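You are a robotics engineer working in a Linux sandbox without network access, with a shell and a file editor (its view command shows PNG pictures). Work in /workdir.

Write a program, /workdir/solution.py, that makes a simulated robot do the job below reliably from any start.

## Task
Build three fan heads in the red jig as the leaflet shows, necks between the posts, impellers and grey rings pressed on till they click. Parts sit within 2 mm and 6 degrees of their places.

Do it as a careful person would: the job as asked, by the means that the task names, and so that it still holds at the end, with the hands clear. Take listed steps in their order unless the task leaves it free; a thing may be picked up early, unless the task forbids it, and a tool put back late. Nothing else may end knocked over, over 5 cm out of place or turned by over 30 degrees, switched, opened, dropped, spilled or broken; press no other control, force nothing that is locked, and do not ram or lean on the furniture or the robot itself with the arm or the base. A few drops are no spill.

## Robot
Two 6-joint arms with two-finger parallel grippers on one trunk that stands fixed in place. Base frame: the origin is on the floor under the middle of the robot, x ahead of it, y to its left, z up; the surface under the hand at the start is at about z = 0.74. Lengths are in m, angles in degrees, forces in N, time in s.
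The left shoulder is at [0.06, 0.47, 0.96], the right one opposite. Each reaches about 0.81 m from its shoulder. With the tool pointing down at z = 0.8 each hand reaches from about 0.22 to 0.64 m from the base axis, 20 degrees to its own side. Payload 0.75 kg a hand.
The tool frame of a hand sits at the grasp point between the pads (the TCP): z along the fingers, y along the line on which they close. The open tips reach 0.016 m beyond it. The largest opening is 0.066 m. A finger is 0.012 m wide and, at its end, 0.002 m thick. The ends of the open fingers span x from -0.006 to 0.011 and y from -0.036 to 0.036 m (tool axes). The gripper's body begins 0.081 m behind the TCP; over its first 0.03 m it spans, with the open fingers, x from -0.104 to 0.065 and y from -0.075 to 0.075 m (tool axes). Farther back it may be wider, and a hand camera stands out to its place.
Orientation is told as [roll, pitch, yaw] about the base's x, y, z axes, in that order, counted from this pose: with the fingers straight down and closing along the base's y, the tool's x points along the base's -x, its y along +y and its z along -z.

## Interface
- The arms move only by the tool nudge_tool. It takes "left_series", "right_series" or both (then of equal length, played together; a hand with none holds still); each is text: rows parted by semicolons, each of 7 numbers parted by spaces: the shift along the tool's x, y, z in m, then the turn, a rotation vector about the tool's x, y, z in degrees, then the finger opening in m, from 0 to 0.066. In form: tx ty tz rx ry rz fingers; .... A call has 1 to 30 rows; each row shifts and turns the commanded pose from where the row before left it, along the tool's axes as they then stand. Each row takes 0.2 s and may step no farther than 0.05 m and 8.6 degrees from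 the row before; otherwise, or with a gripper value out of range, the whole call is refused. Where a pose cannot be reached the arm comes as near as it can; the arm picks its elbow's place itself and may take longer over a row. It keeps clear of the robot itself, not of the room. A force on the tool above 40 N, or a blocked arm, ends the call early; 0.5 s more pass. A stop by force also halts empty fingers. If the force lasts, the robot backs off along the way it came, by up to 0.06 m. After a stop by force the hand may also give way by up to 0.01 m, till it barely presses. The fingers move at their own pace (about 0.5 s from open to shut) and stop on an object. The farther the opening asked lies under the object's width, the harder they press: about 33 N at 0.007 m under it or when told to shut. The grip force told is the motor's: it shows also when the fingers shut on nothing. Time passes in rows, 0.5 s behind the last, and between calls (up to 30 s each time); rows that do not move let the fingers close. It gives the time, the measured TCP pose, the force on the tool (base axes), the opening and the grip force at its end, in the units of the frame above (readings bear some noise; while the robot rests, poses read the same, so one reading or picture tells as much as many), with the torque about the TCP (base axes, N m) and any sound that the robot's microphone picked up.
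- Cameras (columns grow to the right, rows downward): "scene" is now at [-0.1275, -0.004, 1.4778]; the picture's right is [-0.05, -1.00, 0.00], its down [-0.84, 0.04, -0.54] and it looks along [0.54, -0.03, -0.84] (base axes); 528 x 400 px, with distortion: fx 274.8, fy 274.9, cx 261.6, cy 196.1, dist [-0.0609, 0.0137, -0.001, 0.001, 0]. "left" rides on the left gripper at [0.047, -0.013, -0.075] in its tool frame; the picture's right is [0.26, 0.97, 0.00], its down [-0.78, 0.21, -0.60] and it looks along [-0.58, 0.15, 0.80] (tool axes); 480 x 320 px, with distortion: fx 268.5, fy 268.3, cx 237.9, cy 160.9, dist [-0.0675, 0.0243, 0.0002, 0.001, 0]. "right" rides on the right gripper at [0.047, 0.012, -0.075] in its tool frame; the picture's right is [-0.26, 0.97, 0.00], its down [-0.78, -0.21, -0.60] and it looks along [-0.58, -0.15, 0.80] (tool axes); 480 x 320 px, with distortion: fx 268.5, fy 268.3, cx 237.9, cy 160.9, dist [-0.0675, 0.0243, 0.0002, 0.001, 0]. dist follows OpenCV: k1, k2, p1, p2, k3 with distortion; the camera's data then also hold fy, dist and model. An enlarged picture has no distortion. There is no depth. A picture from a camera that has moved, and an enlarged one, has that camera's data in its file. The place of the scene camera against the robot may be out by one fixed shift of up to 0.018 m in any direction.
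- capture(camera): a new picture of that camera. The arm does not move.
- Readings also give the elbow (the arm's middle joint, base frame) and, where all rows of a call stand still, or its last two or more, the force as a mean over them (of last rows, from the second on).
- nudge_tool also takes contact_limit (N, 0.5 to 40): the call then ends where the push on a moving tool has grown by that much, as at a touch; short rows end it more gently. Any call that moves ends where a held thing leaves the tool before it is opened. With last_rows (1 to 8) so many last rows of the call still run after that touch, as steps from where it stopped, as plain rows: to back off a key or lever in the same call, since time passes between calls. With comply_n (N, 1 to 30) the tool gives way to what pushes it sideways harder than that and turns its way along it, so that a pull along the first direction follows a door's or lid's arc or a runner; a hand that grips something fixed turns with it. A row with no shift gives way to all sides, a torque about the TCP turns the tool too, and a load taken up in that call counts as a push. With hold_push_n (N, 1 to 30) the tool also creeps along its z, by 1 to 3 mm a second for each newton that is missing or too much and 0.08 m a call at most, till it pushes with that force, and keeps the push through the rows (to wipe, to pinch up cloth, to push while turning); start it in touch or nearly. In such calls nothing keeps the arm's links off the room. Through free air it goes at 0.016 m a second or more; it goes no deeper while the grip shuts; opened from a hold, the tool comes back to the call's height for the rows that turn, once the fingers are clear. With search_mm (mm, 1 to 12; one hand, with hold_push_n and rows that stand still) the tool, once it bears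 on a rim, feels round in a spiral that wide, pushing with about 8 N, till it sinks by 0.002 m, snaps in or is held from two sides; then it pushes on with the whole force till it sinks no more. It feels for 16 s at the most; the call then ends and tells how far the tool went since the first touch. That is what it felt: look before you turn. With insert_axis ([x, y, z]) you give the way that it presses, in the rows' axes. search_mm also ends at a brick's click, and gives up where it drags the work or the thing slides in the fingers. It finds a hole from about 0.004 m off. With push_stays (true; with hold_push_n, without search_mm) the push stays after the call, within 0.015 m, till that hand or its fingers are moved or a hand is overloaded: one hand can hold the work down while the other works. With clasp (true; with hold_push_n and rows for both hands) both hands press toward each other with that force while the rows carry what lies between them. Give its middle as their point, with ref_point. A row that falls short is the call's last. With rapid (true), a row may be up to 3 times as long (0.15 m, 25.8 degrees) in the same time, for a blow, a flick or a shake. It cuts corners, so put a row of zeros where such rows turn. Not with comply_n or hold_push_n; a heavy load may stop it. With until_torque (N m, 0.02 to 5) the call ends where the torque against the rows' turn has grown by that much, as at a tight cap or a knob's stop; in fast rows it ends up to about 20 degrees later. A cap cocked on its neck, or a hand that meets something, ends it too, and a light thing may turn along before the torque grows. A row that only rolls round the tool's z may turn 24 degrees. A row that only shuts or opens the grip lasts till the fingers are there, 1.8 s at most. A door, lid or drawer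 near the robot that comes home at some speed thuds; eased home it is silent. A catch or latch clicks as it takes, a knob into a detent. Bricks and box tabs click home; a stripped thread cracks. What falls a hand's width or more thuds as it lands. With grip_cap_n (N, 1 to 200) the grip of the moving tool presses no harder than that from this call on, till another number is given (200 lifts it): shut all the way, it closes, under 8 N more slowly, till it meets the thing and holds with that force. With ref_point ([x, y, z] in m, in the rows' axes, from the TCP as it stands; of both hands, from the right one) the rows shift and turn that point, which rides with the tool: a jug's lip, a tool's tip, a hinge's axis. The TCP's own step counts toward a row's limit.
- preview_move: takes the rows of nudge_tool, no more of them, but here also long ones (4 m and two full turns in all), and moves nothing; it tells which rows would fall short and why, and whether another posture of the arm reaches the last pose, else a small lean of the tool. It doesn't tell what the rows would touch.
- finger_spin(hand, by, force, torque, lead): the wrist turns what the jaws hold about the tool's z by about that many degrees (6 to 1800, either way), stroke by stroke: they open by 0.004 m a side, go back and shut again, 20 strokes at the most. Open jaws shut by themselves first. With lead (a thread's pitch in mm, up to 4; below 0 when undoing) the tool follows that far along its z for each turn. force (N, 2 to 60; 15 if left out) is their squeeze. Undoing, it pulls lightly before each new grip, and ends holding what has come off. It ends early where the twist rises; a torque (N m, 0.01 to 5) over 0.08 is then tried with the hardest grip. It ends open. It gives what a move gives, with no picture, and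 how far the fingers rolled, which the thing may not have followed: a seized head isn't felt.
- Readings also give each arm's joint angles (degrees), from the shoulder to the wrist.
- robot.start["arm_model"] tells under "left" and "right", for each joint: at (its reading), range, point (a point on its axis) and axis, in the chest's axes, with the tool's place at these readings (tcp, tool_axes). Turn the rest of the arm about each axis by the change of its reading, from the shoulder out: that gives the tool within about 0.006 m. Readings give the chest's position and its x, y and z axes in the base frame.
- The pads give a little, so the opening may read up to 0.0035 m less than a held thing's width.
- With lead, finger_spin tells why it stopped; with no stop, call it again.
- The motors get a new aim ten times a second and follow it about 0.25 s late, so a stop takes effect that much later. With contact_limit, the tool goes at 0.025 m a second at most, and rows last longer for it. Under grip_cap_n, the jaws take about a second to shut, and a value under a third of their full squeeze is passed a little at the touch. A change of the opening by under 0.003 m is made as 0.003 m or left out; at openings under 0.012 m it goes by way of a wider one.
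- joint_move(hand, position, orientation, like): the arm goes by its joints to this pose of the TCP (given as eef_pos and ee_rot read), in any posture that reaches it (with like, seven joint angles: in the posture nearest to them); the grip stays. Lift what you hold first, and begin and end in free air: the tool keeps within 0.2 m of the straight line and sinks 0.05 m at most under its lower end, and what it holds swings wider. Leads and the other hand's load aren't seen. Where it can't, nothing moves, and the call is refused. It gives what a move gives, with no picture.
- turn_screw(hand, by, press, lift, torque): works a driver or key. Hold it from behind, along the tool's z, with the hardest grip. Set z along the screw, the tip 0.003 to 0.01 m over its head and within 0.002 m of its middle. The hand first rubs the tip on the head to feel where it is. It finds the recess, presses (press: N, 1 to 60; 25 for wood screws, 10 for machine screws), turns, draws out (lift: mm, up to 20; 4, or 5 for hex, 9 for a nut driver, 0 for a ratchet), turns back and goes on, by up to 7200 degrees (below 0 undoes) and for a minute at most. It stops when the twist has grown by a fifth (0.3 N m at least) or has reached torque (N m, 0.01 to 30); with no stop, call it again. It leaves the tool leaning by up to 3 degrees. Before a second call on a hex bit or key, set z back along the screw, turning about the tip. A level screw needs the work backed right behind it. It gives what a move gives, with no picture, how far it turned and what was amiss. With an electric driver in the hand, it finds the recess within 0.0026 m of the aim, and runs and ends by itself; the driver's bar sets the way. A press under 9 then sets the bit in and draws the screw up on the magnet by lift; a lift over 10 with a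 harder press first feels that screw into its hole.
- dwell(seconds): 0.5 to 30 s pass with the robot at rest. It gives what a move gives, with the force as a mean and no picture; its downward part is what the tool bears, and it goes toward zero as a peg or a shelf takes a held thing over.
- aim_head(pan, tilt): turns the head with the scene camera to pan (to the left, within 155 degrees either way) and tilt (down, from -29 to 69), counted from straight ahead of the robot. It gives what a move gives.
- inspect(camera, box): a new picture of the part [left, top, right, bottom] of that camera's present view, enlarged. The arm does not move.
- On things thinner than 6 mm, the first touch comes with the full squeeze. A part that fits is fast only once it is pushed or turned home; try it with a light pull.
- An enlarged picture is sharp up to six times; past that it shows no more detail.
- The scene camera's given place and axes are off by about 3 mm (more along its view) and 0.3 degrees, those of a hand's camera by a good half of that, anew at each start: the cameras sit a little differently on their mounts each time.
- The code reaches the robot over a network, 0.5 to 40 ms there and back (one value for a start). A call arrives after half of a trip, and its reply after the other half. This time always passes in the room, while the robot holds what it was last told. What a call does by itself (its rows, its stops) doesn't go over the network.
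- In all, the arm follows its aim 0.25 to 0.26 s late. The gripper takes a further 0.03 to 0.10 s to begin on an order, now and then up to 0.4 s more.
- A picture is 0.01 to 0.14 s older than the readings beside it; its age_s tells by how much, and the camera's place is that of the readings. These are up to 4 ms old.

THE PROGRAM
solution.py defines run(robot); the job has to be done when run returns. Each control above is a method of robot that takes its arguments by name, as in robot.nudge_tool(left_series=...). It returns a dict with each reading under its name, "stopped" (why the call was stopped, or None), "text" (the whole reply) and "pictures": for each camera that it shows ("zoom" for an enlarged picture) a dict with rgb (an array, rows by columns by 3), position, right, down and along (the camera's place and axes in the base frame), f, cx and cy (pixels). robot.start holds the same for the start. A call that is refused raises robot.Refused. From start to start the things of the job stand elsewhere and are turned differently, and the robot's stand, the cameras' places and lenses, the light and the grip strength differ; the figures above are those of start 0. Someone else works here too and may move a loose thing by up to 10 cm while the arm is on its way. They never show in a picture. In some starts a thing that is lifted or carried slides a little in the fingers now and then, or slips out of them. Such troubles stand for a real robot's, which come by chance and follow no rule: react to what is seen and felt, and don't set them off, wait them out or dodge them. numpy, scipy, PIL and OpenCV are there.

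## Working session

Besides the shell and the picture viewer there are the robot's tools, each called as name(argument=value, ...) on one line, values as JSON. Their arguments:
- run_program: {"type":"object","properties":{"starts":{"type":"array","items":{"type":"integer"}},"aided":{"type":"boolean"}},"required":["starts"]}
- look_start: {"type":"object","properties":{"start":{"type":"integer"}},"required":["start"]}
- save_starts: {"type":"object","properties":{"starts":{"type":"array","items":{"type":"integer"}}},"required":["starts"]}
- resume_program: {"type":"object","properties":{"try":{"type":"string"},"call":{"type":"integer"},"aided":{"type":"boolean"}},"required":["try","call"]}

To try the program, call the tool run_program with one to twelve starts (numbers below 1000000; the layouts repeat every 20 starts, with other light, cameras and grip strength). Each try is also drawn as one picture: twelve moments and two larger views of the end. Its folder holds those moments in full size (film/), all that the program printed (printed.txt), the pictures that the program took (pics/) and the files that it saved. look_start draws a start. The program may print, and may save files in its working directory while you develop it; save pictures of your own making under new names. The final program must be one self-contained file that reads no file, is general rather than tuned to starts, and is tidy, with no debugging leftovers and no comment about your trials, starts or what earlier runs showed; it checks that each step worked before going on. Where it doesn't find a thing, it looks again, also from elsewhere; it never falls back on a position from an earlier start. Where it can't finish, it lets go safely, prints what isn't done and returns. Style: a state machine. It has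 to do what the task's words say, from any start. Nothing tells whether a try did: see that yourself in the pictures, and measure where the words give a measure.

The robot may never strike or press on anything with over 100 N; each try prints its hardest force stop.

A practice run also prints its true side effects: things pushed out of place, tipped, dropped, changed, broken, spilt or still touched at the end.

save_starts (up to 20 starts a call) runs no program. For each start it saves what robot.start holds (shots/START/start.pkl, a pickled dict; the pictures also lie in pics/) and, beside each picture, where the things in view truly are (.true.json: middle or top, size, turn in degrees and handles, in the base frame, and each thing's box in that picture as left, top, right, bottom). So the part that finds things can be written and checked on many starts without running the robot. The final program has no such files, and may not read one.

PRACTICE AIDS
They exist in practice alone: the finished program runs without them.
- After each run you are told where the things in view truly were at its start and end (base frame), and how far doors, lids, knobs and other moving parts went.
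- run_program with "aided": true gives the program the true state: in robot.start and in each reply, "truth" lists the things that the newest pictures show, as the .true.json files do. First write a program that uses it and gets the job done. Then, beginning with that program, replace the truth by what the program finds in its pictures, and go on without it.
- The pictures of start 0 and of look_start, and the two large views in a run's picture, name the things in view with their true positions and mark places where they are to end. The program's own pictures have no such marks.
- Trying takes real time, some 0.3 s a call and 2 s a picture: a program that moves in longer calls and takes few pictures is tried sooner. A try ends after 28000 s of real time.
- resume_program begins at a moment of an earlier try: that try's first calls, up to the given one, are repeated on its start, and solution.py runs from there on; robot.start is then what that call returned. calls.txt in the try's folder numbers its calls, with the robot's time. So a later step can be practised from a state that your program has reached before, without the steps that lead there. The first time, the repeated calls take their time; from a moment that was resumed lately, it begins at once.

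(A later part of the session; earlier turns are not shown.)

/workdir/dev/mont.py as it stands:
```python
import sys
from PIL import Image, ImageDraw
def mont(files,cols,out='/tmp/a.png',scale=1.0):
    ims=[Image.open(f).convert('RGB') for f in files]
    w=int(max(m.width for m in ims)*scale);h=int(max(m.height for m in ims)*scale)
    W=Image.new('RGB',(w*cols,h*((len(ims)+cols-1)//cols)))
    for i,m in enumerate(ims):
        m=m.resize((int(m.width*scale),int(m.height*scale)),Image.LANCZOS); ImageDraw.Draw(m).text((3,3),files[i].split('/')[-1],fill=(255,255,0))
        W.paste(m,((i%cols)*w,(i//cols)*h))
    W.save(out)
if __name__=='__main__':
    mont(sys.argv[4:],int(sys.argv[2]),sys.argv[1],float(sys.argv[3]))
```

```bash
cd /workdir && cat src/b_shapes.py src/c_vision.py
```

```text
# ---------------------------------------------------------------- the things
# The world's origin is the middle seat of the jig, on the plate; x runs away from the posts.
# A part's origin is the middle of its foot.

JIG_HEIGHT = 748.0
MAT, TRAY = -8.0, -4.0
SEATS = [Pose((0, y, 0)) for y in (95, 0, -95)]


def jig_shape():
    solids, edges = [box((-61.85, 45.15), (-145.1, 145.1), (MAT, 0))], []
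    corners = np.array([(45.15, -145.1, 0), (45.15, 145.1, 0), (-61.85, 145.1, 0), (-61.85, -145.1, 0)])
    for a, b in zip(corners, np.roll(corners, -1, axis=0)):
        edges += [line(a, b, RED, 4, wall=-1, least=0.02), line(a - 8.3 * UP, b - 8.3 * UP, RED, 4, wall=1)]
    edges += [circle(5.0, 1.4, -RED, (x, y)) for x in (34.2, -47.8) for y in (-47.55, 47.55)]
    for seat in SEATS:
        y = seat.p[1]
        edges += [circle(33.5, 3.95, BRIGHT, (0, y), wall=1, least=0.25)[::2],
                  circle(29.15, 3.0, -BRIGHT, (0, y), wall=-1, least=0.25)[::2]]
        solids += [box((-52, -36), (y + side * 9.5, y + side * 15.5), (0, 36.5)) for side in (-1, 1)]
    return Shape(solids, edges)


def blade_edges():
    u = np.linspace(0.1, 0.9, 8)
    bow = u * (1 - u)
    lower = 8 + 13 * u, -54.9 + 8.3 * u - 14.4 * bow, 1.85 - 0.3 * u
    rim = 21 - 0.2 * u + 6.5 * bow, -46.6 * (1 - u), 1.6 + 9.3 * u
    upper = 20.8 - 12.8 * u, -19.7 * u - 15.5 * bow, 10.9 - 0.4 * u
    return [curve(np.c_[r * np.cos(np.radians(a + turn)), r * np.sin(np.radians(a + turn)), z], -BRIGHT, least=least)
            for turn in np.arange(7) * 360 / 7 for (r, a, z), least in ((lower, 0.85), (rim, 0.1), (upper, 0.85))]


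def finger_edge(side, opening, back, front, outer):
    """A point of a finger's front or rear edge, inside or outside, that far back from its tip."""
    x = 8.3 + 0.19 * back if front else -1.4 - 0.36 * back
    y = min(2.7 + 0.48 * back, 27.5) if outer else 0.1 * back
    return np.array([x, side * (opening / 2 + y), 16 - back])


def gripper_shape(opening):
    solids, edges = [], []
    for side in (-1, 1):
        corners = [finger_edge(side, opening, back, front, outer)
                   for back in (0, 52, 70) for front in (0, 1) for outer in (0, 1)]
        bulge = [finger_edge(side, opening, back, 1, outer) + (10, 0, 0) for back in (62, 80) for outer in (0, 1)]
        solids += [Hull(corners), Hull(corners[4:] + bulge)]
        for a, b, spacing in (((0, 1, 1), (30, 1, 1), 1.5), ((0, 0, 0), (0, 1, 0), 1), ((45, 0, 0), (0, 0, 0), 2)):
            edges.append(line(finger_edge(side, opening, *a), finger_edge(side, opening, *b),
                              side * BRIGHT, spacing, least=-1))
    return Shape(solids, edges)


def gripper_skin(opening):
    """Points on those faces of the gripper that can meet something."""
    points = [np.linspace(finger_edge(side, opening, back, 0, outer), finger_edge(side, opening, back, 1, outer), 5)
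              for side in (-1, 1) for outer in (0, 1) for back in np.arange(0, 8.1, 0.6) ** 2]
    points += [np.linspace((x, -y, z), (x, y, z), y // 3)
               for x, y, z in ((-104, 22, -94), (-114, 22, -120), (-85, 22, -100), (-25, 75, -73), (-45, 15, -85))]
    return np.vstack(points)


class Kind:
    """One kind of part.

    grip: radius and height at which the fingertips take it.  seated: the height of its foot in the
    finished head.  mouth: the height of its foot where it begins to engage.  period: the angle after
    which it looks the same, 0 if it is round.
    """

    def __init__(self, name, solids, edges, grip, seated, mouth, period=0, clicks=False):
        self.name, self.shape, self.period, self.clicks = name, Shape(solids, edges), period, clicks
        self.grip_radius, self.grip_height = grip
        self.seated, self.mouth = seated, mouth
        self.radius = max(solid.outer for solid in solids if isinstance(solid, Tube))
        self.height = max(solid.top for solid in solids if isinstance(solid, Tube))
        self.opening = min(66.0, 2 * self.grip_radius + 12)


JIG = jig_shape()
GRILLE = Kind("rear grille", [Tube(23.4, 28, 0, 12), Tube(23.4, 25.1, 12, 17), Tube(9.2, 12, 0, 11.3)],
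              [circle(28.05, 11.9, BRIGHT), circle(25.2, 17, BRIGHT), circle(23.45, 17, -BRIGHT),
               circle(12, 11.9, BRIGHT), circle(9.2, 11.3, -BRIGHT)],
              grip=(28, 8.5), seated=0, mouth=4)
MOTOR = Kind("motor", [Tube(0, 9, 0, 19.4), Tube(0, 1.5, 20, 28)],
             [circle(8.4, 20, ANY), circle(9, 19.4, ANY), circle(3.6, 21, -BLUE), circle(0.7, 29, ANY)[::2]],
             grip=(9, 14), seated=3, mouth=12)
IMPELLER = Kind("impeller", [Tube(0, 7.9, 0, 15), Tube(0, 22, 0, 1.7)], [circle(7.9, 15, ANY)] + blade_edges(),
                grip=(8, 13.3), seated=24.5, mouth=32, period=360 / 7, clicks=True)
BARREL = Kind("barrel", [Tube(23.35, 28.5, 5.5, 31), Tube(25.55, 28.5, 0, 35.6), box((-50.5, -28), (-9, 9), (10, 26))],
              [circle(28.6, 36, BRIGHT), circle(25.55, 35.6, -BRIGHT), circle(23.35, 30.9, -BRIGHT),
               circle(23.35, 5.5, -BRIGHT)[::2], line((-28, 9, 26), (-44, 9, 26), BRIGHT, 1),
               line((-44, -9, 26), (-28, -9, 26), BRIGHT, 1)],
              grip=(28.5, 28), seated=12, mouth=17, period=360)
CARRIER = Kind("circuit board carrier", [Tube(23.15, 25, 0, 7.9), Tube(0, 16.5, 0, 15.2)],
               [circle(25, 7.9, BRIGHT), circle(23.15, 7.9, -BRIGHT), circle(16.5, 16, BRIGHT),
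                circle(15.15, 16, -BRIGHT)],
               grip=(16.5, 12.5), seated=43, mouth=48)
RING = Kind("grey ring", [Tube(21.85, 28.45, 5.2, 11.4), Tube(25.5, 28.45, 0, 11.8)],
            [circle(28.45, 12, BRIGHT), circle(21.85, 11.4, -BRIGHT), circle(21.85, 5.2, ANY)[::2]],
            grip=(28.4, 7.5), seated=48, mouth=51, clicks=True)
LEAFLET_ORDER = (GRILLE, MOTOR, IMPELLER, BARREL, CARRIER, RING)


# ---------------------------------------------------------------- vision

class Picture:
    """A picture with its lens and the pose of its camera in the world."""

    def __init__(self, data, camera):
        self.rgb = data["rgb"].astype(np.float32)
        self.size = np.array(self.rgb.shape[1::-1])
        self.focal = np.array([data["f"], data.get("fy", data["f"])])
        self.centre = np.array([data["cx"], data["cy"]])
        self.distortion = data.get("dist", np.zeros(5))
        self.camera = camera

    def project(self, points):
        local = (np.asarray(points, float) - self.camera.p) @ self.camera.R
        x, y = (np.clip(local[..., i] / np.maximum(local[..., 2], 1.0), -1.5, 1.5) for i in (0, 1))
        k1, k2, p1, p2 = self.distortion[:4]
        r2 = x * x + y * y
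        gain = 1 + k1 * r2 + k2 * r2 * r2
        return self.centre + self.focal * np.stack([x * gain + 2 * p1 * x * y + p2 * (r2 + 2 * x * x),
                                                    y * gain + 2 * p2 * x * y + p1 * (r2 + 2 * y * y)], -1)

    def contains(self, pixels, border=4):
        return ((pixels > border) & (pixels < self.size - 1 - border)).all(-1)

    def scale(self, point):
        """Pixels to a millimetre at that point."""
        return self.focal[0] / max((point - self.camera.p) @ self.camera.R[:, 2], 1.0)

    def trace(self, edges, pose):
        """Pixels of the edge samples, and the directions to their left."""
        pixels = self.project(pose @ edges[:, POINT])
        along = unit(self.project(pose @ (edges[:, POINT] + 0.01 * edges[:, TANGENT])) - pixels)
        return pixels, along[:, ::-1] * [1, -1]

    def visible(self, shape, pose, others=()):
        """The samples of the shape's edges that nothing known hides from this camera."""
        edges, eye = carried(shape.edges, pose), self.camera.p
        points = edges[:, POINT]
        seen = (unit(eye - points) * edges[:, FACE]).sum(1) > edges[:, LEAST]
        seen &= self.contains(self.project(points))
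        for other, where, margin in [(shape, pose, -0.3)] + [(*thing, 1.0) for thing in others]:
            if other.solids and seen.any():
                seen[seen] = ~other.hides(where, eye, points[seen], margin)
        return shape.edges[seen]

    def find_edges(self, pixels, normals, contrast, reach):
        """Offset along each normal to the likeliest edge of the expected contrast, and its strength."""
        steps = np.arange(-reach - 3, reach + 3.1, 0.5)
        lines = pixels[:, None] + steps[:, None] * normals[:, None]
        sideways = normals[:, None, ::-1] * [1, -1]
        colours = np.mean([sample(self.rgb, lines + k * sideways) for k in (-1.3, 0, 1.3)], axis=0)
        response = answer(2 * gaussian_filter1d(colours, 1.5, axis=1, order=1), contrast[:, None])
        before, here, after = response[:, :-2], response[:, 1:-1], response[:, 2:]
        steps = steps[1:-1]
        merit = here * (here >= before) * (here > after) * (np.abs(steps) <= reach) * np.exp(-(steps / reach) ** 2)
        best = np.arange(len(pixels)), merit.argmax(1)
        bend = np.minimum(before[best] - 2 * here[best] + after[best], -1e-6)
        offsets = steps[best[1]] + np.clip(0.25 * (before[best] - after[best]) / bend, -0.5, 0.5)
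        return offsets, here[best] * (merit[best] > 0) * self.contains(pixels, 2)

    def search(self, edges, poses, radius):
        """The best of the poses, with the shift in the picture, up to radius, that lays its edges on the picture's."""
        stride = max(1.0, radius / 20)
        blurred = cv2.GaussianBlur(self.rgb, (0, 0), 0.6 + 0.5 * stride)
        slopes = np.stack([cv2.Sobel(blurred, -1, 1, 0), cv2.Sobel(blurred, -1, 0, 1)], -1) * stride / 8
        slopes[[0, -1]] = slopes[:, [0, -1]] = 0
        shifts = np.mgrid[-radius:radius + 0.1:stride, -radius:radius + 0.1:stride].reshape(2, -1).T
        edges = edges[::max(1, len(edges) // 150)]
        results = []
        for pose in poses:
            pixels, normals = self.trace(edges, pose)
            u, v = np.clip(np.rint(pixels + shifts[:, None]).astype(int), 0, self.size - 1).transpose(2, 0, 1)
            response = answer(np.einsum("snck,nk->snc", slopes[v, u], normals), edges[:, CONTRAST])
            scores = (response / (np.abs(response) + 10)).mean(1)
            results.append((scores.max(), pose, shifts[scores.argmax()]))
        return max(results, key=lambda result: result[0])[1:]


def sample(image, pixels):
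    return cv2.remap(image, pixels.astype(np.float32), None, cv2.INTER_LINEAR, borderMode=cv2.BORDER_REPLICATE)


def answer(slopes, contrast):
    """How strongly slopes of colour show the expected contrast."""
    return np.where(contrast.any(-1), (slopes * contrast).sum(-1), np.linalg.norm(slopes, axis=-1))


class Fit:
    """The pose that lays a shape's edges on those in a picture.

    doubt: how far the guess may be out (three shifts, three turns about the world's axes).
    radius: how far to search round the guess, and round each of the other starts.
    match: the share of the edge samples in view that lie on an edge of the picture.
    """

    def __init__(self, picture, shape, guess, doubt, others=(), radius=0.0, starts=()):
        self.picture, self.guess, self.doubt = picture, guess, np.array(doubt, float)
        self.pose, self.match, self.count = guess, 0.0, 0
        edges = picture.visible(shape, guess, others)
        if len(edges) < 12:
            return
        scale = picture.scale(guess.p)
        if radius:
            self.pose, shift = picture.search(edges, [guess, *starts], radius * scale)
            pixels, normals = picture.trace(edges, self.pose)
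            self.adjust(edges, pixels + shift, normals, np.ones(len(edges)), 20.0)
        for reach in (max(2.5, 1.3 * scale), max(2.0, 0.8 * scale), max(1.5, 0.5 * scale)):
            edges = picture.visible(shape, self.pose, others)
            if len(edges) < 12:
                return
            pixels, normals = picture.trace(edges, self.pose)
            offsets, strength = picture.find_edges(pixels, normals, edges[:, CONTRAST], reach)
            misses = self.adjust(edges, pixels + offsets[:, None] * normals, normals,
                                 np.clip(strength / 3 - 0.3, 0, 1.5), reach / 4)
        self.edges, self.count = edges, len(edges)
        self.agrees = (np.abs(misses) < max(0.7, 0.2 * scale)) & (strength > 2)
        self.match = self.agrees.mean()

    def adjust(self, edges, targets, normals, weights, spread):
        """Robust Gauss-Newton steps toward the found edges; returns the misses in pixels."""
        def misses(pose):
            return ((self.picture.project(pose @ edges[:, POINT]) - targets) * normals).sum(1)

        for _ in range(4):
            miss = misses(self.pose)
            slopes = np.transpose([misses(self.pose.moved(step)) - miss for step in 1e-3 * np.eye(6)]) / 1e-3
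            weighted = slopes.T * weights / (1 + (miss / spread) ** 2)
            self.firmness = weighted @ slopes
            pull = weighted @ miss + self.guess.step_to(self.pose) / self.doubt ** 2
            self.pose = self.pose.moved(-np.linalg.solve(self.firmness + np.diag(self.doubt ** -2.0), pull))
        return misses(self.pose)
```

```bash
cd /workdir && cat src/d_arm.py dev/log.py dev/mk.sh dev/dl.py dev/x2.py
```

```text
# ---------------------------------------------------------------- the arms

FINGERS_DOWN = np.diag([-1.0, 1.0, -1.0])


def leaning(heading, tilt):
    """Tool axes with the fingers pointing down and toward the heading, the camera on top."""
    return rotation(z=heading) @ rotation(y=-tilt) @ FINGERS_DOWN @ rotation(z=180)


class Arm:
    """One arm: where its tool truly is, and how to get it elsewhere on soft, sticky joints."""

    def __init__(self, robot, name):
        self.robot, self.name = robot, name
        self.side = 1 if name == "left" else -1
        self.shoulder = np.array([60.0, 470.0 * self.side, 960.0])
        place = np.array([47.0, -12.45 * self.side, -75.0])
        along = unit(np.array([0, 0, -9.6]) - place)
        right = unit(np.cross(along, UP))
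        self.mount = Pose(place, np.c_[right, np.cross(along, right), along])
        self.base, self.offsets, self.drift = Pose(), np.zeros(6), Pose()
        self.read(robot.start)
        self.command, self.opening, self.in_step = self.joints.copy(), 66.0, False

    # -- kinematics

    def forward(self, q):
        upper = rotation(z=q[0]) @ rotation(y=q[1])
        fore = upper @ rotation(y=q[2])
        R = fore @ rotation(z=q[3]) @ rotation(y=q[4]) @ rotation(z=q[5])
        return Pose(self.shoulder + upper @ (60, 0, 300) + fore @ (0, 0, 300) + R @ (0, 0, 199.8), R)

    def backward(self, pose):
        wrist = pose @ (0, 0, -199.8) - self.shoulder
        upper, crook = np.hypot(60, 300), np.arctan2(60, 300)
        bend = np.arccos(np.clip((wrist @ wrist - upper ** 2 - 300 ** 2) / (2 * upper * 300), -1, 1))
        lift = np.arctan2(np.hypot(*wrist[:2]), wrist[2]) - np.arctan2(300 * np.sin(bend), upper + 300 * np.cos(bend))
        q = np.degrees([np.arctan2(wrist[1], wrist[0]), lift - crook, bend + crook])
        M = (rotation(z=q[0]) @ rotation(y=q[1] + q[2])).T @ pose.R
        return np.r_[q, np.degrees([np.arctan2(M[1, 2], M[0, 2]), np.arccos(np.clip(M[2, 2], -1, 1)),
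                                    np.arctan2(M[2, 1], -M[2, 0])])]

    def tool_at(self, q):
        return self.drift @ self.base @ self.forward(q + self.offsets)

    def joints_for(self, tool):
        return self.backward((self.drift @ self.base).inverse() @ tool) - self.offsets

    @property
    def tool(self):
        return self.tool_at(self.joints)

    def jacobian(self, frame):
        """How a frame that rides on the tool shifts and turns with each joint."""
        here = self.tool @ frame
        return np.transpose([here.step_to(self.tool_at(self.joints + step) @ frame) for step in 0.01 * np.eye(6)]) / 0.01

    # -- talking to the robot

    def read(self, reply):
        R = Rotation.from_euler("xyz", reply[self.name + "_ee_rot"], degrees=True).as_matrix() @ FINGERS_DOWN
        self.joints = self.backward(Pose(1000 * np.array(reply[self.name + "_eef_pos"]), R))
        self.width = 1000 * reply[self.name + "_width"]
        self.force = np.array(reply.get(self.name + "_mean force", reply[self.name + "_wrist_force"]))
        self.reply = reply

    def jump(self, q):
        """Commands the joints outright, which also puts our record of the command in step with the robot's."""
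        pose = self.forward(q)
        angles = Rotation.from_matrix(pose.R @ FINGERS_DOWN).as_euler("xyz", degrees=True)
        like = [-self.side * q[0], q[1], 0.0, q[2], -self.side * q[3], q[4], -self.side * q[5]]
        self.read(self.robot.joint_move(hand=self.name, position=(pose.p / 1000).tolist(),
                                        orientation=angles.tolist(), like=[float(angle) for angle in like]))
        self.command, self.in_step = q.copy(), not self.reply["stopped"]

    def drive(self, *path, opening=None, rest=0, pace=45.0, **options):
        """Commands the joints along straight legs, at pace mm a row."""
        self.opening = self.opening if opening is None else opening
        rows, q, pose = [], self.command, self.forward(self.command)
        for goal in path:
            spans = [self.forward(q + (goal - q) * u) for u in np.linspace(0, 1, 9)]
            steps = np.array([a.step_to(b) for a, b in zip(spans, spans[1:])])
            count = max(np.linalg.norm(steps[:, :3], axis=1).max() / pace, np.linalg.norm(steps[:, 3:], axis=1).max() / 8)
            for u in np.linspace(0, 1, int(8 * count) + 2)[1:]:
                after = self.forward(q + (goal - q) * u)
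                rows.append(Pose().step_to(pose.inverse() @ after))
                pose = after
            q = goal
        rows += [np.zeros(6)] * rest
        for first in range(0, len(rows), 30):
            series = "; ".join(" ".join("%.7f" % v for v in (*row[:3] / 1000, *row[3:], self.opening / 1000))
                               for row in rows[first:first + 30])
            self.read(self.robot.nudge_tool(**{self.name + "_series": series}, **options))
            if self.reply["stopped"]:
                self.command, self.in_step = self.joints.copy(), False
                return
        self.command = q.copy()


import pickle, time
np.set_printoptions(linewidth=200, suppress=True, precision=2)
LOG = []
class Logged:
    def __init__(s, r): s.r = r; s.start = r.start; s.Refused = r.Refused; LOG.append(('start', {}, r.start))
    def __getattr__(s, n):
        def f(**k):
            o = getattr(s.r, n)(**k); LOG.append((n, k, o)); return o
        return f
def note(tag, **k): LOG.append(('note', tag, k))
def save(): pickle.dump(LOG, open('log.pkl', 'wb'))
#!/bin/sh
cd /workdir; cat src/[a-m]_*.py dev/log.py "$@" > solution.py
import sys,pickle,glob; sys.path.insert(0,'/workdir/dev')
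for f in sorted(glob.glob('/workdir/src/[a-m]_*.py')): exec(compile(open(f).read(),f,'exec'))
np.set_printoptions(linewidth=200,suppress=True,precision=2)
def draw(pic,items,k=2,gain=1.0):
    im=cv2.convertScaleAbs(cv2.resize(pic.rgb[...,::-1],None,fx=k,fy=k,interpolation=cv2.INTER_CUBIC).clip(0,255),alpha=gain)
    for it in items:
        if isinstance(it,tuple): E,pose=it; good=np.ones(len(E),bool)
        elif it.count: E,pose,good=it.edges,it.pose,it.agrees
        else: continue
        for u,g in zip(pic.project(pose@E[:,POINT]),good): cv2.circle(im,tuple(np.round(((u+.5)*k-.5)*16).astype(int)),16 if k<2 else 22,(0,255,0) if g else (0,0,255),-1,cv2.LINE_AA,4)
    return im
def sheet(ims,cols,out='/tmp/a.png'):
    h=max(i.shape[0] for i in ims); w=max(i.shape[1] for i in ims); W=np.zeros((h*((len(ims)+cols-1)//cols),w*cols,3),np.uint8)
    for n,i in enumerate(ims): W[n//cols*h:n//cols*h+i.shape[0],n%cols*w:n%cols*w+i.shape[1]]=i
    cv2.imwrite(out,W)
def shape_ba(make,g0,sg,obs,reaches=(6,4,3,2,2)):
    """obs: list of [picture,pose,doubt,args]; make(g,*args)->Shape"""
    g=np.array(g0,float); g0=g.copy(); sg=np.array(sg,float); G=[o[1] for o in obs]
    for reach in reaches:
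        M=[]
        for pic,pose,d,a in obs:
            S=make(g,*a); S.edges=np.c_[S.edges,np.arange(len(S.edges))]; E=pic.visible(S,pose); u,n=pic.trace(E,pose); off,st=pic.find_edges(u,n,E[:,CONTRAST],reach)
            M.append((E[:,-1].astype(int),u+off[:,None]*n,n,np.sqrt(np.clip(st/3-.3,0,1.5))))
        def res(x):
            r=[(x[:len(g)]-g0)/sg]
            for i,((pic,_,d,a),(ix,t,n,w)) in enumerate(zip(obs,M)):
                s=x[len(g)+6*i:][:6]; m=((pic.project(G[i].moved(s)@make(x[:len(g)],*a).edges[ix][:,POINT])-t)*n).sum(1)
                c=reach/4; r+=[w*np.sign(m)*c*np.sqrt(np.log1p((m/c)**2)),s/d]
            return np.concatenate(r)
        x=least_squares(res,np.r_[g,np.concatenate([a.step_to(o[1]) for a,o in zip(G,obs)])],diff_step=None,max_nfev=8).x; g=x[:len(g)]
        for i,o in enumerate(obs): o[1]=G[i].moved(x[len(g)+6*i:][:6])
        print(reach,g)
    print(x[len(g):].reshape(-1,6))
    return g
MID=np.array([0,1.3,0.6,0,0.1,0]); BAND=np.array([.25,.8,.38,.12,.15,.3])
def change_for(a,frame,goal,reg):
    err=(a.tool@frame).step_to(goal); J=a.jacobian(frame); W=1/np.array([.3,.3,1,.5,.5,2])
    A=np.vstack([J*W[:,None],np.diag(reg)]); b=np.r_[err*W,np.zeros(6)]
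    x=np.linalg.lstsq(A,b,rcond=None)[0]
    if -0.7<x[1]<0: A[7,1]=1e3; x=np.linalg.lstsq(A,b,rcond=None)[0]
    return x
def lag(x): return MID-BAND*np.clip(x/[.08,.1,.15,.15,.15,.2],-1,1)
def run(robot):
    robot=Logged(robot); rng=np.random.default_rng(0)
    A=[Arm(robot,h) for h in('left','right')]
    for a in A: a.jump(a.backward(Pose((300,470*a.side,1000),leaning(30*a.side,10))))
    F=Pose((0,0,30))
    for a in A:
        for i in range(27):
            r=rng.uniform(560,665); an=rng.uniform(-50,-30)*a.side; p=a.shoulder+[r*np.cos(np.radians(an)),r*np.sin(np.radians(an)),0]; p[2]=850
            T=Pose(p,leaning(an+a.side*22,30)); var=i%3
            q1=a.joints_for(T.moved([0,0,70,0,0,0])); q2=a.joints_for(T.moved([0,0,15,0,0,0])); a.drive(q1-MID,q2-lag(q2-q1),rest=1)
            trim=np.zeros(6); last=lag(q2-q1); E=[(a.tool@F).step_to(T@F)]
            for dz in (8,3,3,3,3,-1,-3):
                G=(T@F).moved([0,0,dz,0,0,0]); x=change_for(a,F,G,[1,1,1,1,1,.3] if var<2 else [6,3,1,1,1,.3]); want=a.joints+x
                if var==1: a.drive(a.command+0.8*x-(lag(x)-last)); last=lag(x)
                else: a.drive(want-lag(x)+trim); trim+=0.3*np.clip(want-a.joints,-.3,.3)
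                E.append((a.tool@F).step_to(G))
            note('trial',var=var,E=np.array(E))
        a.jump(a.backward(Pose((300,470*a.side,1000),leaning(30*a.side,10))))
    save()
    for v in range(3):
        E=np.array([o['E'] for n,t,o in LOG if n=='note' and o['var']==v]); print(v,'lat',np.sqrt((E[...,:2]**2).sum(2).mean(0)),'z',E[...,2].mean(0),E[...,2].std(0),'tilt',np.sqrt((E[...,3:5]**2).sum(2).mean(0)))
```

View /workdir/start0/pics/000_scene.png

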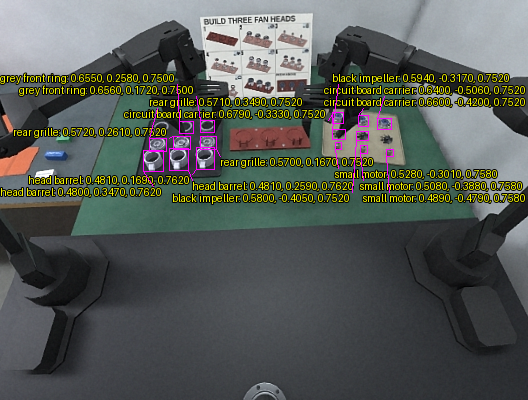

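```bash
cd /workdir && ls runs/009_start0 runs/009_start0/pics | head -60; ls runs/003_start0/pics runs/004_start0/pics | head -60; cat dev/e7.py; cat shots/0/pics/000_scene.true.json | head -60; ls shots/0/pics
```

```text
runs/009_start0:
barrell0.png
barrell1.png
barrell2.png
barrell3.png
barrellT0.png
barrellT1.png
calls.txt
carrr1.png
carrr2.png
carrrT0.png
carrrT1.png
f0.png
f1.png
f2.png
f3.png
film
film.png
g0.png
g1.png
g2.png
g3.png
grillel0.png
grillel1.png
grillel2.png
grillel3.png
grillelT0.png
grillelT1.png
impr1.png
impr2.png
imprT0.png
imprT1.png
log.pkl
motorr0.png
motorr1.png
motorr2.png
motorr3.png
motorrT0.png
motorrT1.png
pics
postl1.png
postl2.png
postl3.png
postlT0.png
postlT1.png
postr0.png
postr1.png
postr2.png
postr3.png
postrT0.png
postrT1.png
printed.txt
ringl1.png
ringl2.png
ringlT0.png
ringlT1.png
solution.py

runs/009_start0/pics:
000_left.json
runs/003_start0/pics:
000_left.json
000_left.png
000_right.json
000_right.png
000_scene.json
000_scene.png
008_left.json
008_left.png
009_scene.json
009_scene.png
034_zoom.json
034_zoom.png

runs/004_start0/pics:
000_left.json
000_left.png
000_right.json
000_right.png
000_scene.json
000_scene.png
006_scene.json
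006_scene.png
007_zoom.json
007_zoom.png
008_left.json
008_left.png
011_scene.json
011_scene.png
012_zoom.json
012_zoom.png
013_left.json
013_left.png
016_scene.json
016_scene.png
017_zoom.json
017_zoom.png
018_left.json
018_left.png
021_scene.json
021_scene.png
022_zoom.json
022_zoom.png
023_left.json
023_left.png
026_scene.json
026_scene.png
027_zoom.json
027_zoom.png
028_left.json
028_left.png
031_scene.json
031_scene.png
032_zoom.json
032_zoom.png
033_left.json
033_left.png
036_scene.json
036_scene.png
037_zoom.json
def run(robot):
    x=X(robot); x.call('aim_head',pan=0,tilt=50)
    qgo(x,'right',ik('right',np.array([0.3,-0.47,1.0]),R0))
    def tag(h,t,z): x.log.append(('shot',{'h':h},{'tag':t,'o':x.last,'p':z}))
    P=np.array([0.28,-0.05,0.88]); d=P+[0,0.05,0]-np.array([-0.1275,-0.004,1.478]); d[1]=0; d/=np.linalg.norm(d)
    zt=np.array([0,-1.,0]); base=np.c_[d,np.cross(zt,d),zt]
    qgo(x,'left',ik('left',P+[0,0.05,0.1],lean(-70,45,0)))
    for i,a in enumerate((0,90,180,270)):
        R=base@Rz(np.radians(a)); q=ik('left',P,R); print(np.degrees(q).round())
        if abs(q[5])>3.03: continue
        qgo(x,'left',q,hold=2)
        p=x.call('capture',camera='scene')['pictures']['scene']
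        tag('left',f'g{i}',zoom(x,'scene',P+[0,0.07,0],4,f'g{i}',p)); tag('left',f'f{i}',zoom(x,'scene',P+[0,0.03,0],7,f'f{i}',p))
    qgo(x,'left',ik('left',np.array([0.35,0.25,1.0]),R0))
    mount={}
    for h in('left','right'):
        p=robot.start['pictures'][h]; R=Rrpy(robot.start[h+'_ee_rot']); mount[h]=R.T@(np.array(p['position'])-robot.start[h+'_eef_pos'])
    def look(h,name,P,k,views):
        P=np.array(P)
        for i,(dh,tilt,spin,dist,off) in enumerate(views):
            R=lean(heading(h,P)+dh,tilt,spin); ax=R@Ry(np.radians(off))@(-mount[h]/np.linalg.norm(mount[h]))
            p=P-dist*ax-R@mount[h]
            if not ok(h,p,R) or p[2]<0.80: print('skip',name,i,p.round(3)); continue
            up=p+[0,0,0.05]
            if not ok(h,up,R): up=p
            qgo(x,h,[ik(h,up,R),ik(h,p,R)],hold=2)
            tag(h,name,zoom(x,h,P,k*dist/0.15,f'{name}{i}'))
            qgo(x,h,ik(h,up,R))
    for h,parts in(('left',[('barrel',[0.488,0.169,0.762],2.3),('grille',[0.570,0.167,0.752],3.2),('ring',[0.656,0.172,0.75],3.2),('post',[0.555,0.035,0.762],3.2)]),
                   ('right',[('motor',[0.489,-0.479,0.758],5.5),('imp',[0.594,-0.317,0.752],4),('carr',[0.64,-0.506,0.752],3.5),('post',[0.555,-0.155,0.762],3.2)])):
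        s=1 if h=='left' else -1
        for n,P,k in parts: look(h,n+h[0],P,k,[(0,5,0,0.15,0),(s*40,20,0,0.17,0),(-s*40,20,0,0.17,0),(0,32,0,0.24,-5),(s*30,40,0,0.28,-10)])
        qgo(x,h,ik(h,np.array([0.4,s*0.3,0.95]),lean(0,0,0)))
        qgo(x,h,ik(h,np.array([0.4,s*0.3,0.95]),lean(0,30,180)))
        for n,P,k in parts: look(h,n+h[0]+'T',P,k,[(s*25,32,180,0.16,0),(s*25,50,180,0.17,0)])
        qgo(x,h,ik(h,np.array([0.3,s*0.47,1.0]),lean(s*30,10,180)))
    x.save()
{"time_s": 0.0, "things": [{"name": "rear grille", "centre": [0.57, 0.167, 0.752], "size": [0.056, 0.056, 0.017], "yaw": -80.0, "tilt": 0, "foot_top_z": [0.744, 0.761], "box": [200, 136, 216, 149]}, {"name": "small motor", "centre": [0.528, -0.301, 0.758], "size": [0.018, 0.018, 0.029], "yaw": 22.0, "tilt": 0, "foot_top_z": [0.744, 0.773], "box": [335, 142, 341, 149]}, {"name": "head barrel", "centre": [0.481, 0.169, 0.762], "size": [0.057, 0.079, 0.036], "yaw": -97.0, "tilt": 0, "foot_top_z": [0.744, 0.78], "box": [196, 147, 214, 169]}, {"name": "circuit board carrier", "centre": [0.679, -0.333, 0.752], "size": [0.05, 0.05, 0.017], "yaw": 156.0, "tilt": 0, "foot_top_z": [0.744, 0.761], "box": [332, 112, 343, 123]}, {"name": "rear grille", "centre": [0.572, 0.261, 0.752], "size": [0.056, 0.056, 0.017], "yaw": -57.0, "tilt": 0, "foot_top_z": [0.744, 0.761], "box": [173, 136, 190, 149]}, {"name": "small motor", "centre": [0.508, -0.388, 0.758], "size": [0.018, 0.018, 0.029], "yaw": 31.0, "tilt": 0, "foot_top_z": [0.744, 0.773], "box": [360, 145, 367, 153]}, {"name": "head barrel", "centre": [0.481, 0.259, 0.762], "size": [0.057, 0.079, 0.036], "yaw": -91.0, "tilt": 0, "foot_top_z": [0.744, 0.78], "box": [169, 148, 188, 170]}, {"name": "circuit board carrier", "centre": [0.66, -0.42, 0.752], "size": [0.05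, 0.05, 0.017], "yaw": -26.0, "tilt": 0, "foot_top_z": [0.744, 0.761], "box": [358, 115, 368, 126]}, {"name": "rear grille", "centre": [0.571, 0.349, 0.752], "size": [0.056, 0.056, 0.017], "yaw": 111.0, "tilt": 0, "foot_top_z": [0.744, 0.761], "box": [149, 138, 166, 151]}, {"name": "small motor", "centre": [0.489, -0.479, 0.758], "size": [0.018, 0.018, 0.029], "yaw": -77.0, "tilt": 0, "foot_top_z": [0.744, 0.773], "box": [386, 149, 393, 156]}, {"name": "head barrel", "centre": [0.48, 0.347, 0.762], "size": [0.057, 0.079, 0.036], "yaw": -85.0, "tilt": 0, "foot_top_z": [0.744, 0.78], "box": [143, 150, 163, 171]}, {"name": "circuit board carrier", "centre": [0.64, -0.506, 0.752], "size": [0.05, 0.05, 0.017], "yaw": -79.0, "tilt": 0, "foot_top_z": [0.744, 0.761], "box": [377, 118, 391, 129]}, {"name": "black impeller", "centre": [0.594, -0.317, 0.752], "size": [0.044, 0.044, 0.016], "yaw": 83.0, "tilt": 0, "foot_top_z": [0.744, 0.76], "box": [332, 129, 345, 139]}, {"name": "grey front ring", "centre": [0.656, 0.172, 0.75], "size": [0.057, 0.057, 0.012], "yaw": -120.0, "tilt": 0, "foot_top_z": [0.744, 0.756], "box": [200, 120, 214, 132]}, {"name": "black impeller", "centre": [0.58, -0.405, 0.752], "size": [0.044, 0.044, 0.016], "yaw": 151.0, "tilt": 0, "foot_top_z": [0.744, 0.76], "box": [356, 131, 368, 140]}, {"name": "grey front ring", "centre": [0.655, 0.258, 0.75], "size": [0.057, 0.057, 0.012], "yaw": -95.0, "tilt": 0, "foot_top_z": [0.744, 0.756], "box": [179, 121, 193, 133]}]}000_left.json
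000_left.png
000_left.true.json
000_right.json
000_right.png
000_right.true.json
000_scene.json
000_scene.png
000_scene.true.json
```

```bash
cd /workdir/runs/009_start0 && python3 ../../dev/mont.py /tmp/a.png 4 0.75 grillelT0.png motorrT0.png imprT0.png barrellT0.png carrrT0.png ringlT0.png postlT0.png imprT1.png barrellT1.png carrrT1.png ringlT1.png motorrT1.png; python3 -c "
import cv2; print(cv2.imread('/tmp/a.png').shape)"; ls ../002_start0 ../003_start0
```

```text
(720, 1440, 3)
../002_start0:
calls.txt
film
film.png
jig.png
leaf.png
leaf1.png
leaf2.png
leaf3.png
leaf4.png
pics
printed.txt
solution.py
trayl.png
trayr.png

../003_start0:
calls.txt
film
film.png
log.pkl
pics
printed.txt
solution.py
```

View /tmp/a.png

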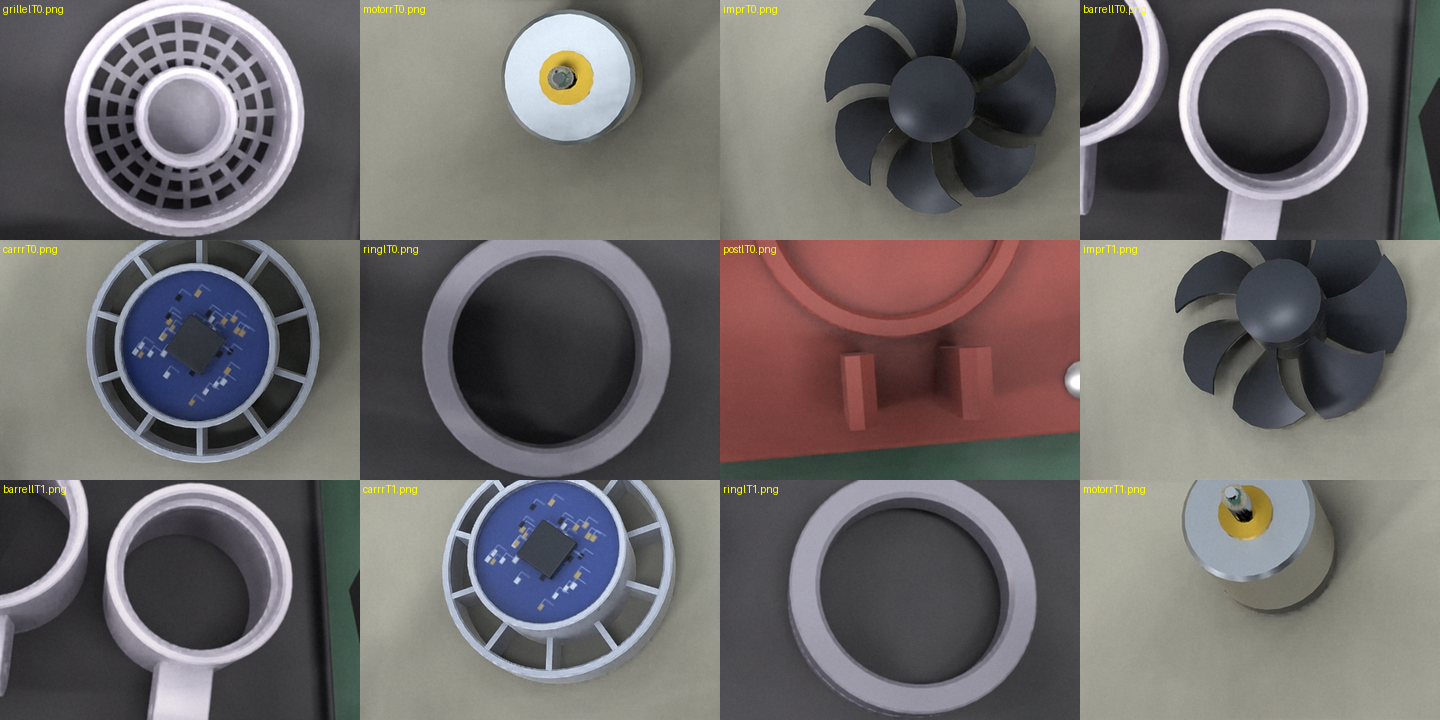

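View /workdir/runs/002_start0/leaf.png

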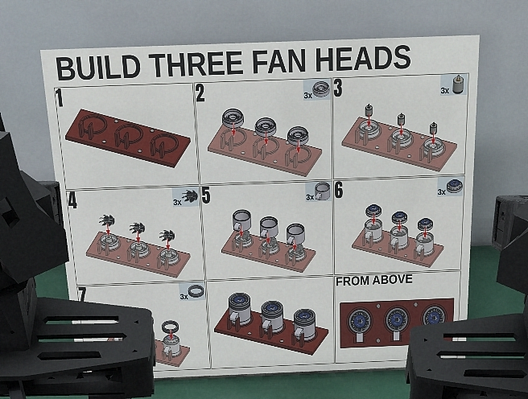

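```bash
cd /workdir && python3 - <<'E'
import json,glob,numpy as np,pickle
for n in range(20):
    s=pickle.load(open(f'shots/{n}/start.pkl','rb'))
    th={}
    for f in glob.glob(f'shots/{n}/pics/*.true.json'):
        for t in json.load(open(f))['things']:
            th[(t['name'],tuple(t['centre']))]=t
    out=[]
    for nm in ('rear grille','head barrel','grey front ring','small motor','black impeller','circuit board carrier'):
        c=[np.array(k[1]) for k in th if k[0]==nm]
        sh=np.array([0.06,0.47 if nm in('rear grille','head barrel','grey front ring') else -0.47])
        out.append(nm.split()[-1][:4]+':'+','.join('%d'%(1000*np.linalg.norm(x[:2]-sh)) for x in c))
    print(n,' '.join(out), set(k[0] for k in th)-set(('rear grille','head barrel','grey front ring','small motor','black impeller','circuit board carrier')))
print(s.keys()); print(s['text'][:1500])
E
cat runs/011_start3/printed.txt | head; tail -3 runs/011_start3/calls.txt
```

```text
0 gril:593,553,525 barr:517,470,437 ring:666,631 moto:497,455,429 impe:555,524 carr:633,602,581 set()
1 gril:569,526,496 barr:494,446,409 ring:641,604 moto:423,401,400 impe:487,473 carr:571,556,552 set()
2 gril:487,489,503 barr:398,398,415 ring:573,571 moto:471,431,407 impe:529,499 carr:609,578,558 set()
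3 gril:513,472,444 barr:441,391,356 ring:586,551 moto:376,358,362 impe:441,430 carr:526,513,512 set()
4 gril:605,571,548 barr:526,487,459 ring:681,650 moto:530,481,446 impe:584,546 carr:661,623,594 set()
5 gril:541,502,476 barr:465,420,388 ring:615,581 moto:464,407,365 impe:514,469 carr:587,543,512 set()
6 gril:467,444,436 barr:385,355,345 ring:547,527 moto:341,373,424 impe:407,439 carr:492,515,550 set()
7 gril:492,487,495 barr:405,397,405 ring:578,570 moto:426,438,469 impe:494,510 carr:582,590,610 set()
8 gril:583,512,450 barr:534,457,386 ring:635,574 moto:449,465,500 impe:517,536 carr:604,616,638 set()
9 gril:553,523,505 barr:473,437,414 ring:631,604 moto:391,360,351 impe:452,431 carr:535,513,504 set()
10 gril:572,546,530 barr:491,458,440 ring:651,627 moto:469,431,409 impe:528,500 carr:609,580,561 set()
11 gril:525,453,392 barr:477,400,327 ring:576,515 moto:459,410,379 impe:513,477 carr:590,554,529 set()
12 gril:550,520,504 barr:469,434,413 ring:628,602 moto:387,363,362 impe:450,435 carr:535,517,513 set()
13 gril:559,500,452 barr:498,433,375 ring:622,570 moto:403,361,340 impe:460,431 carr:540,510,492 set()
14 gril:489,452,429 barr:414,368,339 ring:564,531 moto:383,390,418 impe:451,463 carr:539,544,561 set()
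15 gril:477,448,433 barr:397,361,342 ring:555,530 moto:442,438,456 impe:509,512 carr:596,594,603 set()
16 gril:590,520,458 barr:540,464,394 ring:642,581 moto:424,416,428 impe:491,489 carr:577,570,576 set()
17 gril:469,432,411 barr:393,348,321 ring:544,512 moto:392,353,336 impe:451,423 carr:531,503,489 set()
18 gril:531,513,508 barr:447,424,417 ring:614,596 moto:515,475,450 impe:574,544 carr:654,623,602 set()
19 gril:565,565,576 barr:477,474,486 ring:650,648 moto:523,502,498 impe:587,574 carr:672,657,651 set()
dict_keys(['stopped', 'text', 't', 'left_eef_pos', 'left_ee_rot', 'left_wrist_force', 'left_torque', 'left_width', 'left_gripper_force', 'left_joint angles', 'left_elbow', 'right_eef_pos', 'right_ee_rot', 'right_wrist_force', 'right_torque', 'right_width', 'right_gripper_force', 'right_joint angles', 'right_elbow', 'chest position', 'chest axes', 'head pan, tilt', 'pictures', 'arm_model'])
t: 0.0
left_eef_pos: [0.3251, 0.1388, 1.0091]
left_ee_rot: [1.0, 0.8, -0.2]
left_wrist_force: [0.0, 0.1, 0.0]
left_torque: [-0.03, -0.01, -0.01]
left_width: 0.066
left_gripper_force: 0.0
left_joint angles: [51.3, 14.0, 0.0, 81.4, 0.0, 86.0, 51.1]
left_elbow: [0.1411, 0.368, 1.237]
right_eef_pos: [0.2718, -0.0982, 1.0828]
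right_ee_rot: [-1.0, 0.6, 0.3]
right_wrist_force: [0.3, -0.2, 0.2]
right_torque: [-0.01, 0.0, 0.03]
right_width: 0.066
right_gripper_force: 0.0
right_joint angles: [60.3, 15.1, 0.0, 65.5, 0.1, 100.5, 59.9]
right_elbow: [0.127, -0.3522, 1.234]
chest position: [-0.0001, -0.0001, 0.9598]
chest axes: [[1.0, 0.0004, 0.0], [-0.0004, 1.0, 0.0], [0.0, 0.0, 1.0]]
head pan, tilt: [4.7, 48.6]
0 lat [1.98 1.38 0.83 1.08 1.13 0.88 1.19 0.93] z [-14.96  -0.86  -0.54   0.39  -0.02  -0.09  -0.67   0.17] [1.53 1.51 1.21 1.31 1.3  0.88 1.55 1.34] tilt [0.32 0.33 0.28 0.3  0.3  0.27 0.32 0.27]
1 lat [2.28 1.41 1.27 1.22 1.53 1.3  1.37 1.14] z [-15.3   -1.42  -1.49   0.51   0.24   0.22  -1.67   0.02] [1.76 0.96 1.5  1.19 1.09 1.2  1.59 1.76] tilt [0.26 0.29 0.36 0.42 0.44 0.29 0.31 0.42]
2 lat [2.13 1.2  1.14 1.13 1.07 0.95 1.17 1.  ] z [-15.05  -0.67  -1.06  -0.02  -0.44   0.46  -0.43   0.05] [1.28 1.84 1.27 1.62 1.35 1.22 1.97 1.41] tilt [0.31 0.49 0.38 0.44 0.37 0.33 0.41 0.23]
434 399.0 s nudge_tool
435 399.8 s nudge_tool
436 401.8 s joint_move
```

```bash
cd /workdir && grep -n -A8 "def zoom" dev/xlib.py; cat runs/004_start0/pics/007_zoom.json; echo; cat runs/004_start0/pics/006_scene.json; echo; python3 - <<'E'
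import pickle
L=pickle.load(open('runs/011_start3/log.pkl','rb'))
for n,k,o in L[:6]:
    print(n, k if n!='nudge_tool' else '', list(o.keys()) if n!='note' else '')
print(L[3][2]['text'][:1500])
print(L[0][2]['truth'][:2] if isinstance(L[0][2]['truth'],list) else L[0][2]['truth'])
print({k:v for k,v in L[0][2]['pictures']['scene'].items() if k!='rgb'})
E
```

```text
51:def zoom(x,cam,P,k,name,p=None):
52-    p=p or x.call('capture',camera=cam)['pictures'][cam]
53-    u,v=proj(p,P)[0]; H,W=p['rgb'].shape[:2]; a,b=W/k/2,H/k/2
54-    u=np.clip(u,a,W-a); v=np.clip(v,b,H-b)
55-    z=x.call('inspect',camera=cam,box=[int(round(t)) for t in (u-a,v-b,u+a,v+b)])['pictures']['zoom']
56-    Image.fromarray(z['rgb']).save(name+'.png'); return z
57-def lean(head,tilt,spin=0):
58-    return (Rot.from_euler('z',head,degrees=True)*Rot.from_euler('y',-tilt,degrees=True)).as_matrix()@R0@Rot.from_euler('z',spin,degrees=True).as_matrix()
59-def Rz(a): c,s=np.cos(a),np.sin(a); return np.array([[c,-s,0],[s,c,0],[0,0,1.]])
{"position": [-0.1184, 0.0001, 1.4883], "right": [0.0009, -1.0, 0.0], "down": [-0.766, -0.0007, -0.6428], "along": [0.6428, 0.0006, -0.766], "f": 803.2, "cx": 389.1, "cy": 289.3, "age_s": 0.047}
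{"position": [-0.1184, 0.0001, 1.4883], "right": [0.0009, -1.0, 0.0], "down": [-0.766, -0.0007, -0.6428], "along": [0.6428, 0.0006, -0.766], "f": 274.8, "cx": 261.6, "cy": 196.1, "fy": 274.9, "dist": [-0.0609, 0.0137, -0.001, 0.001, 0], "model": "radial", "age_s": 0.041}
start {} ['stopped', 'text', 't', 'left_eef_pos', 'left_ee_rot', 'left_wrist_force', 'left_torque', 'left_width', 'left_gripper_force', 'left_joint angles', 'left_elbow', 'right_eef_pos', 'right_ee_rot', 'right_wrist_force', 'right_torque', 'right_width', 'right_gripper_force', 'right_joint angles', 'right_elbow', 'chest position', 'chest axes', 'head pan, tilt', 'truth', 'pictures', 'arm_model']
joint_move {'hand': 'left', 'position': [0.3, 0.47, 1.0000000000000002], 'orientation': [1.2722218725854067e-14, 10.000000000000002, -149.99999999999997], 'like': [4.723350722186406, -27.201555205480236, 0.0, 128.24849204823084, -6.011907733687158, 70.80519766551053, -143.70308830417744]} ['stopped', 'text', 't', 'left_eef_pos', 'left_ee_rot', 'left_wrist_force', 'left_torque', 'left_width', 'left_gripper_force', 'left_joint angles', 'left_elbow', 'right_eef_pos', 'right_ee_rot', 'right_wrist_force', 'right_torque', 'right_width', 'right_gripper_force', 'right_joint angles', 'right_elbow', 'chest position', 'chest axes', 'head pan, tilt', 'truth', 'pictures']
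joint_move {'hand': 'right', 'position': [0.3, -0.47, 1.0000000000000002], 'orientation': [0.0, 10.000000000000002, 150.00000000000003], 'like': [4.723350722186406, -27.201555205480236, 0.0, 128.24849204823084, -6.011907733687158, 70.80519766551053, -143.70308830417747]} ['stopped', 'text', 't', 'left_eef_pos', 'left_ee_rot', 'left_wrist_force', 'left_torque', 'left_width', 'left_gripper_force', 'left_joint angles', 'left_elbow', 'right_eef_pos', 'right_ee_rot', 'right_wrist_force', 'right_torque', 'right_width', 'right_gripper_force', 'right_joint angles', 'right_elbow', 'chest position', 'chest axes', 'head pan, tilt', 'truth', 'pictures']
nudge_tool  ['stopped', 'text', 't', 'left_eef_pos', 'left_ee_rot', 'left_wrist_force', 'left_torque', 'left_width', 'left_gripper_force', 'left_joint angles', 'left_elbow', 'right_eef_pos', 'right_ee_rot', 'right_wrist_force', 'right_torque', 'right_width', 'right_gripper_force', 'right_joint angles', 'right_elbow', "left joints allow a turn about the tool's z of", 'chest position', 'chest axes', 'head pan, tilt', 'truth', 'pictures']
nudge_tool  ['stopped', 'text', 't', 'left_eef_pos', 'left_ee_rot', 'left_wrist_force', 'left_torque', 'left_width', 'left_gripper_force', 'left_joint angles', 'left_elbow', 'right_eef_pos', 'right_ee_rot', 'right_wrist_force', 'right_torque', 'right_width', 'right_gripper_force', 'right_joint angles', 'right_elbow', "left joints allow a turn about the tool's z of", 'chest position', 'chest axes', 'head pan, tilt', 'truth', 'pictures']
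nudge_tool  ['stopped', 'text', 't', 'left_eef_pos', 'left_ee_rot', 'left_wrist_force', 'left_torque', 'left_width', 'left_gripper_force', 'left_joint angles', 'left_elbow', 'right_eef_pos', 'right_ee_rot', 'right_wrist_force', 'right_torque', 'right_width', 'right_gripper_force', 'right_joint angles', 'right_elbow', "left joints allow a turn about the tool's z of", 'chest position', 'chest axes', 'head pan, tilt', 'truth', 'pictures']
t: 10.4
left_eef_pos: [0.5069, 0.0296, 0.8649]
left_ee_rot: [0.1, 30.2, 157.4]
left_wrist_force: [0.6, -1.4, 3.6]
left_torque: [0.1, 0.17, -0.03]
left_width: 0.066
left_gripper_force: 0.1
left_joint angles: [48.6, 44.1, 0.0, 64.8, -18.1, 44.9, -144.2]
left_elbow: [0.2262, 0.2809, 1.134]
right_eef_pos: [0.2991, -0.4689, 0.9963]
right_ee_rot: [0.3, 9.3, 150.0]
right_wrist_force: [6.0, 1.2, 1.3]
right_torque: [0.05, 0.13, -0.1]
right_width: 0.066
right_gripper_force: 0.1
right_joint angles: [4.9, -26.6, 0.0, 128.5, -5.9, 70.8, -143.6]
right_elbow: [-0.0209, -0.4771, 1.255]
left joints allow a turn about the tool's z of: [30.0, -320.0]
chest position: [-0.0001, -0.0, 0.9601]
chest axes: [[1.0, 0.0, 0.0], [0.0, 1.0, 0.0], [0.0, 0.0, 1.0]]
head pan, tilt: [-8.3, 51.6]
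[{'name': 'rear grille', 'centre': [0.505, 0.213, 0.752], 'size': [0.056, 0.056, 0.017], 'yaw': -77.0, 'tilt': 0, 'foot_top_z': [0.744, 0.761]}, {'name': 'small motor', 'centre': [0.389, -0.286, 0.758], 'size': [0.018, 0.018, 0.029], 'yaw': 44.0, 'tilt': 0, 'foot_top_z': [0.744, 0.773]}]
{'position': array([-0.1212, -0.0125,  1.4858]), 'right': array([-0.1436, -0.9896,  0.    ]), 'down': array([-0.7756,  0.1125, -0.6211]), 'along': array([ 0.6147, -0.0892, -0.7837]), 'f': 253.0, 'cx': 261.6, 'cy': 196.1, 'fy': 253.0, 'dist': array([-0.0609,  0.0137, -0.001 ,  0.001 ,  0.    ]), 'model': 'radial', 'age_s': 0.12}
```

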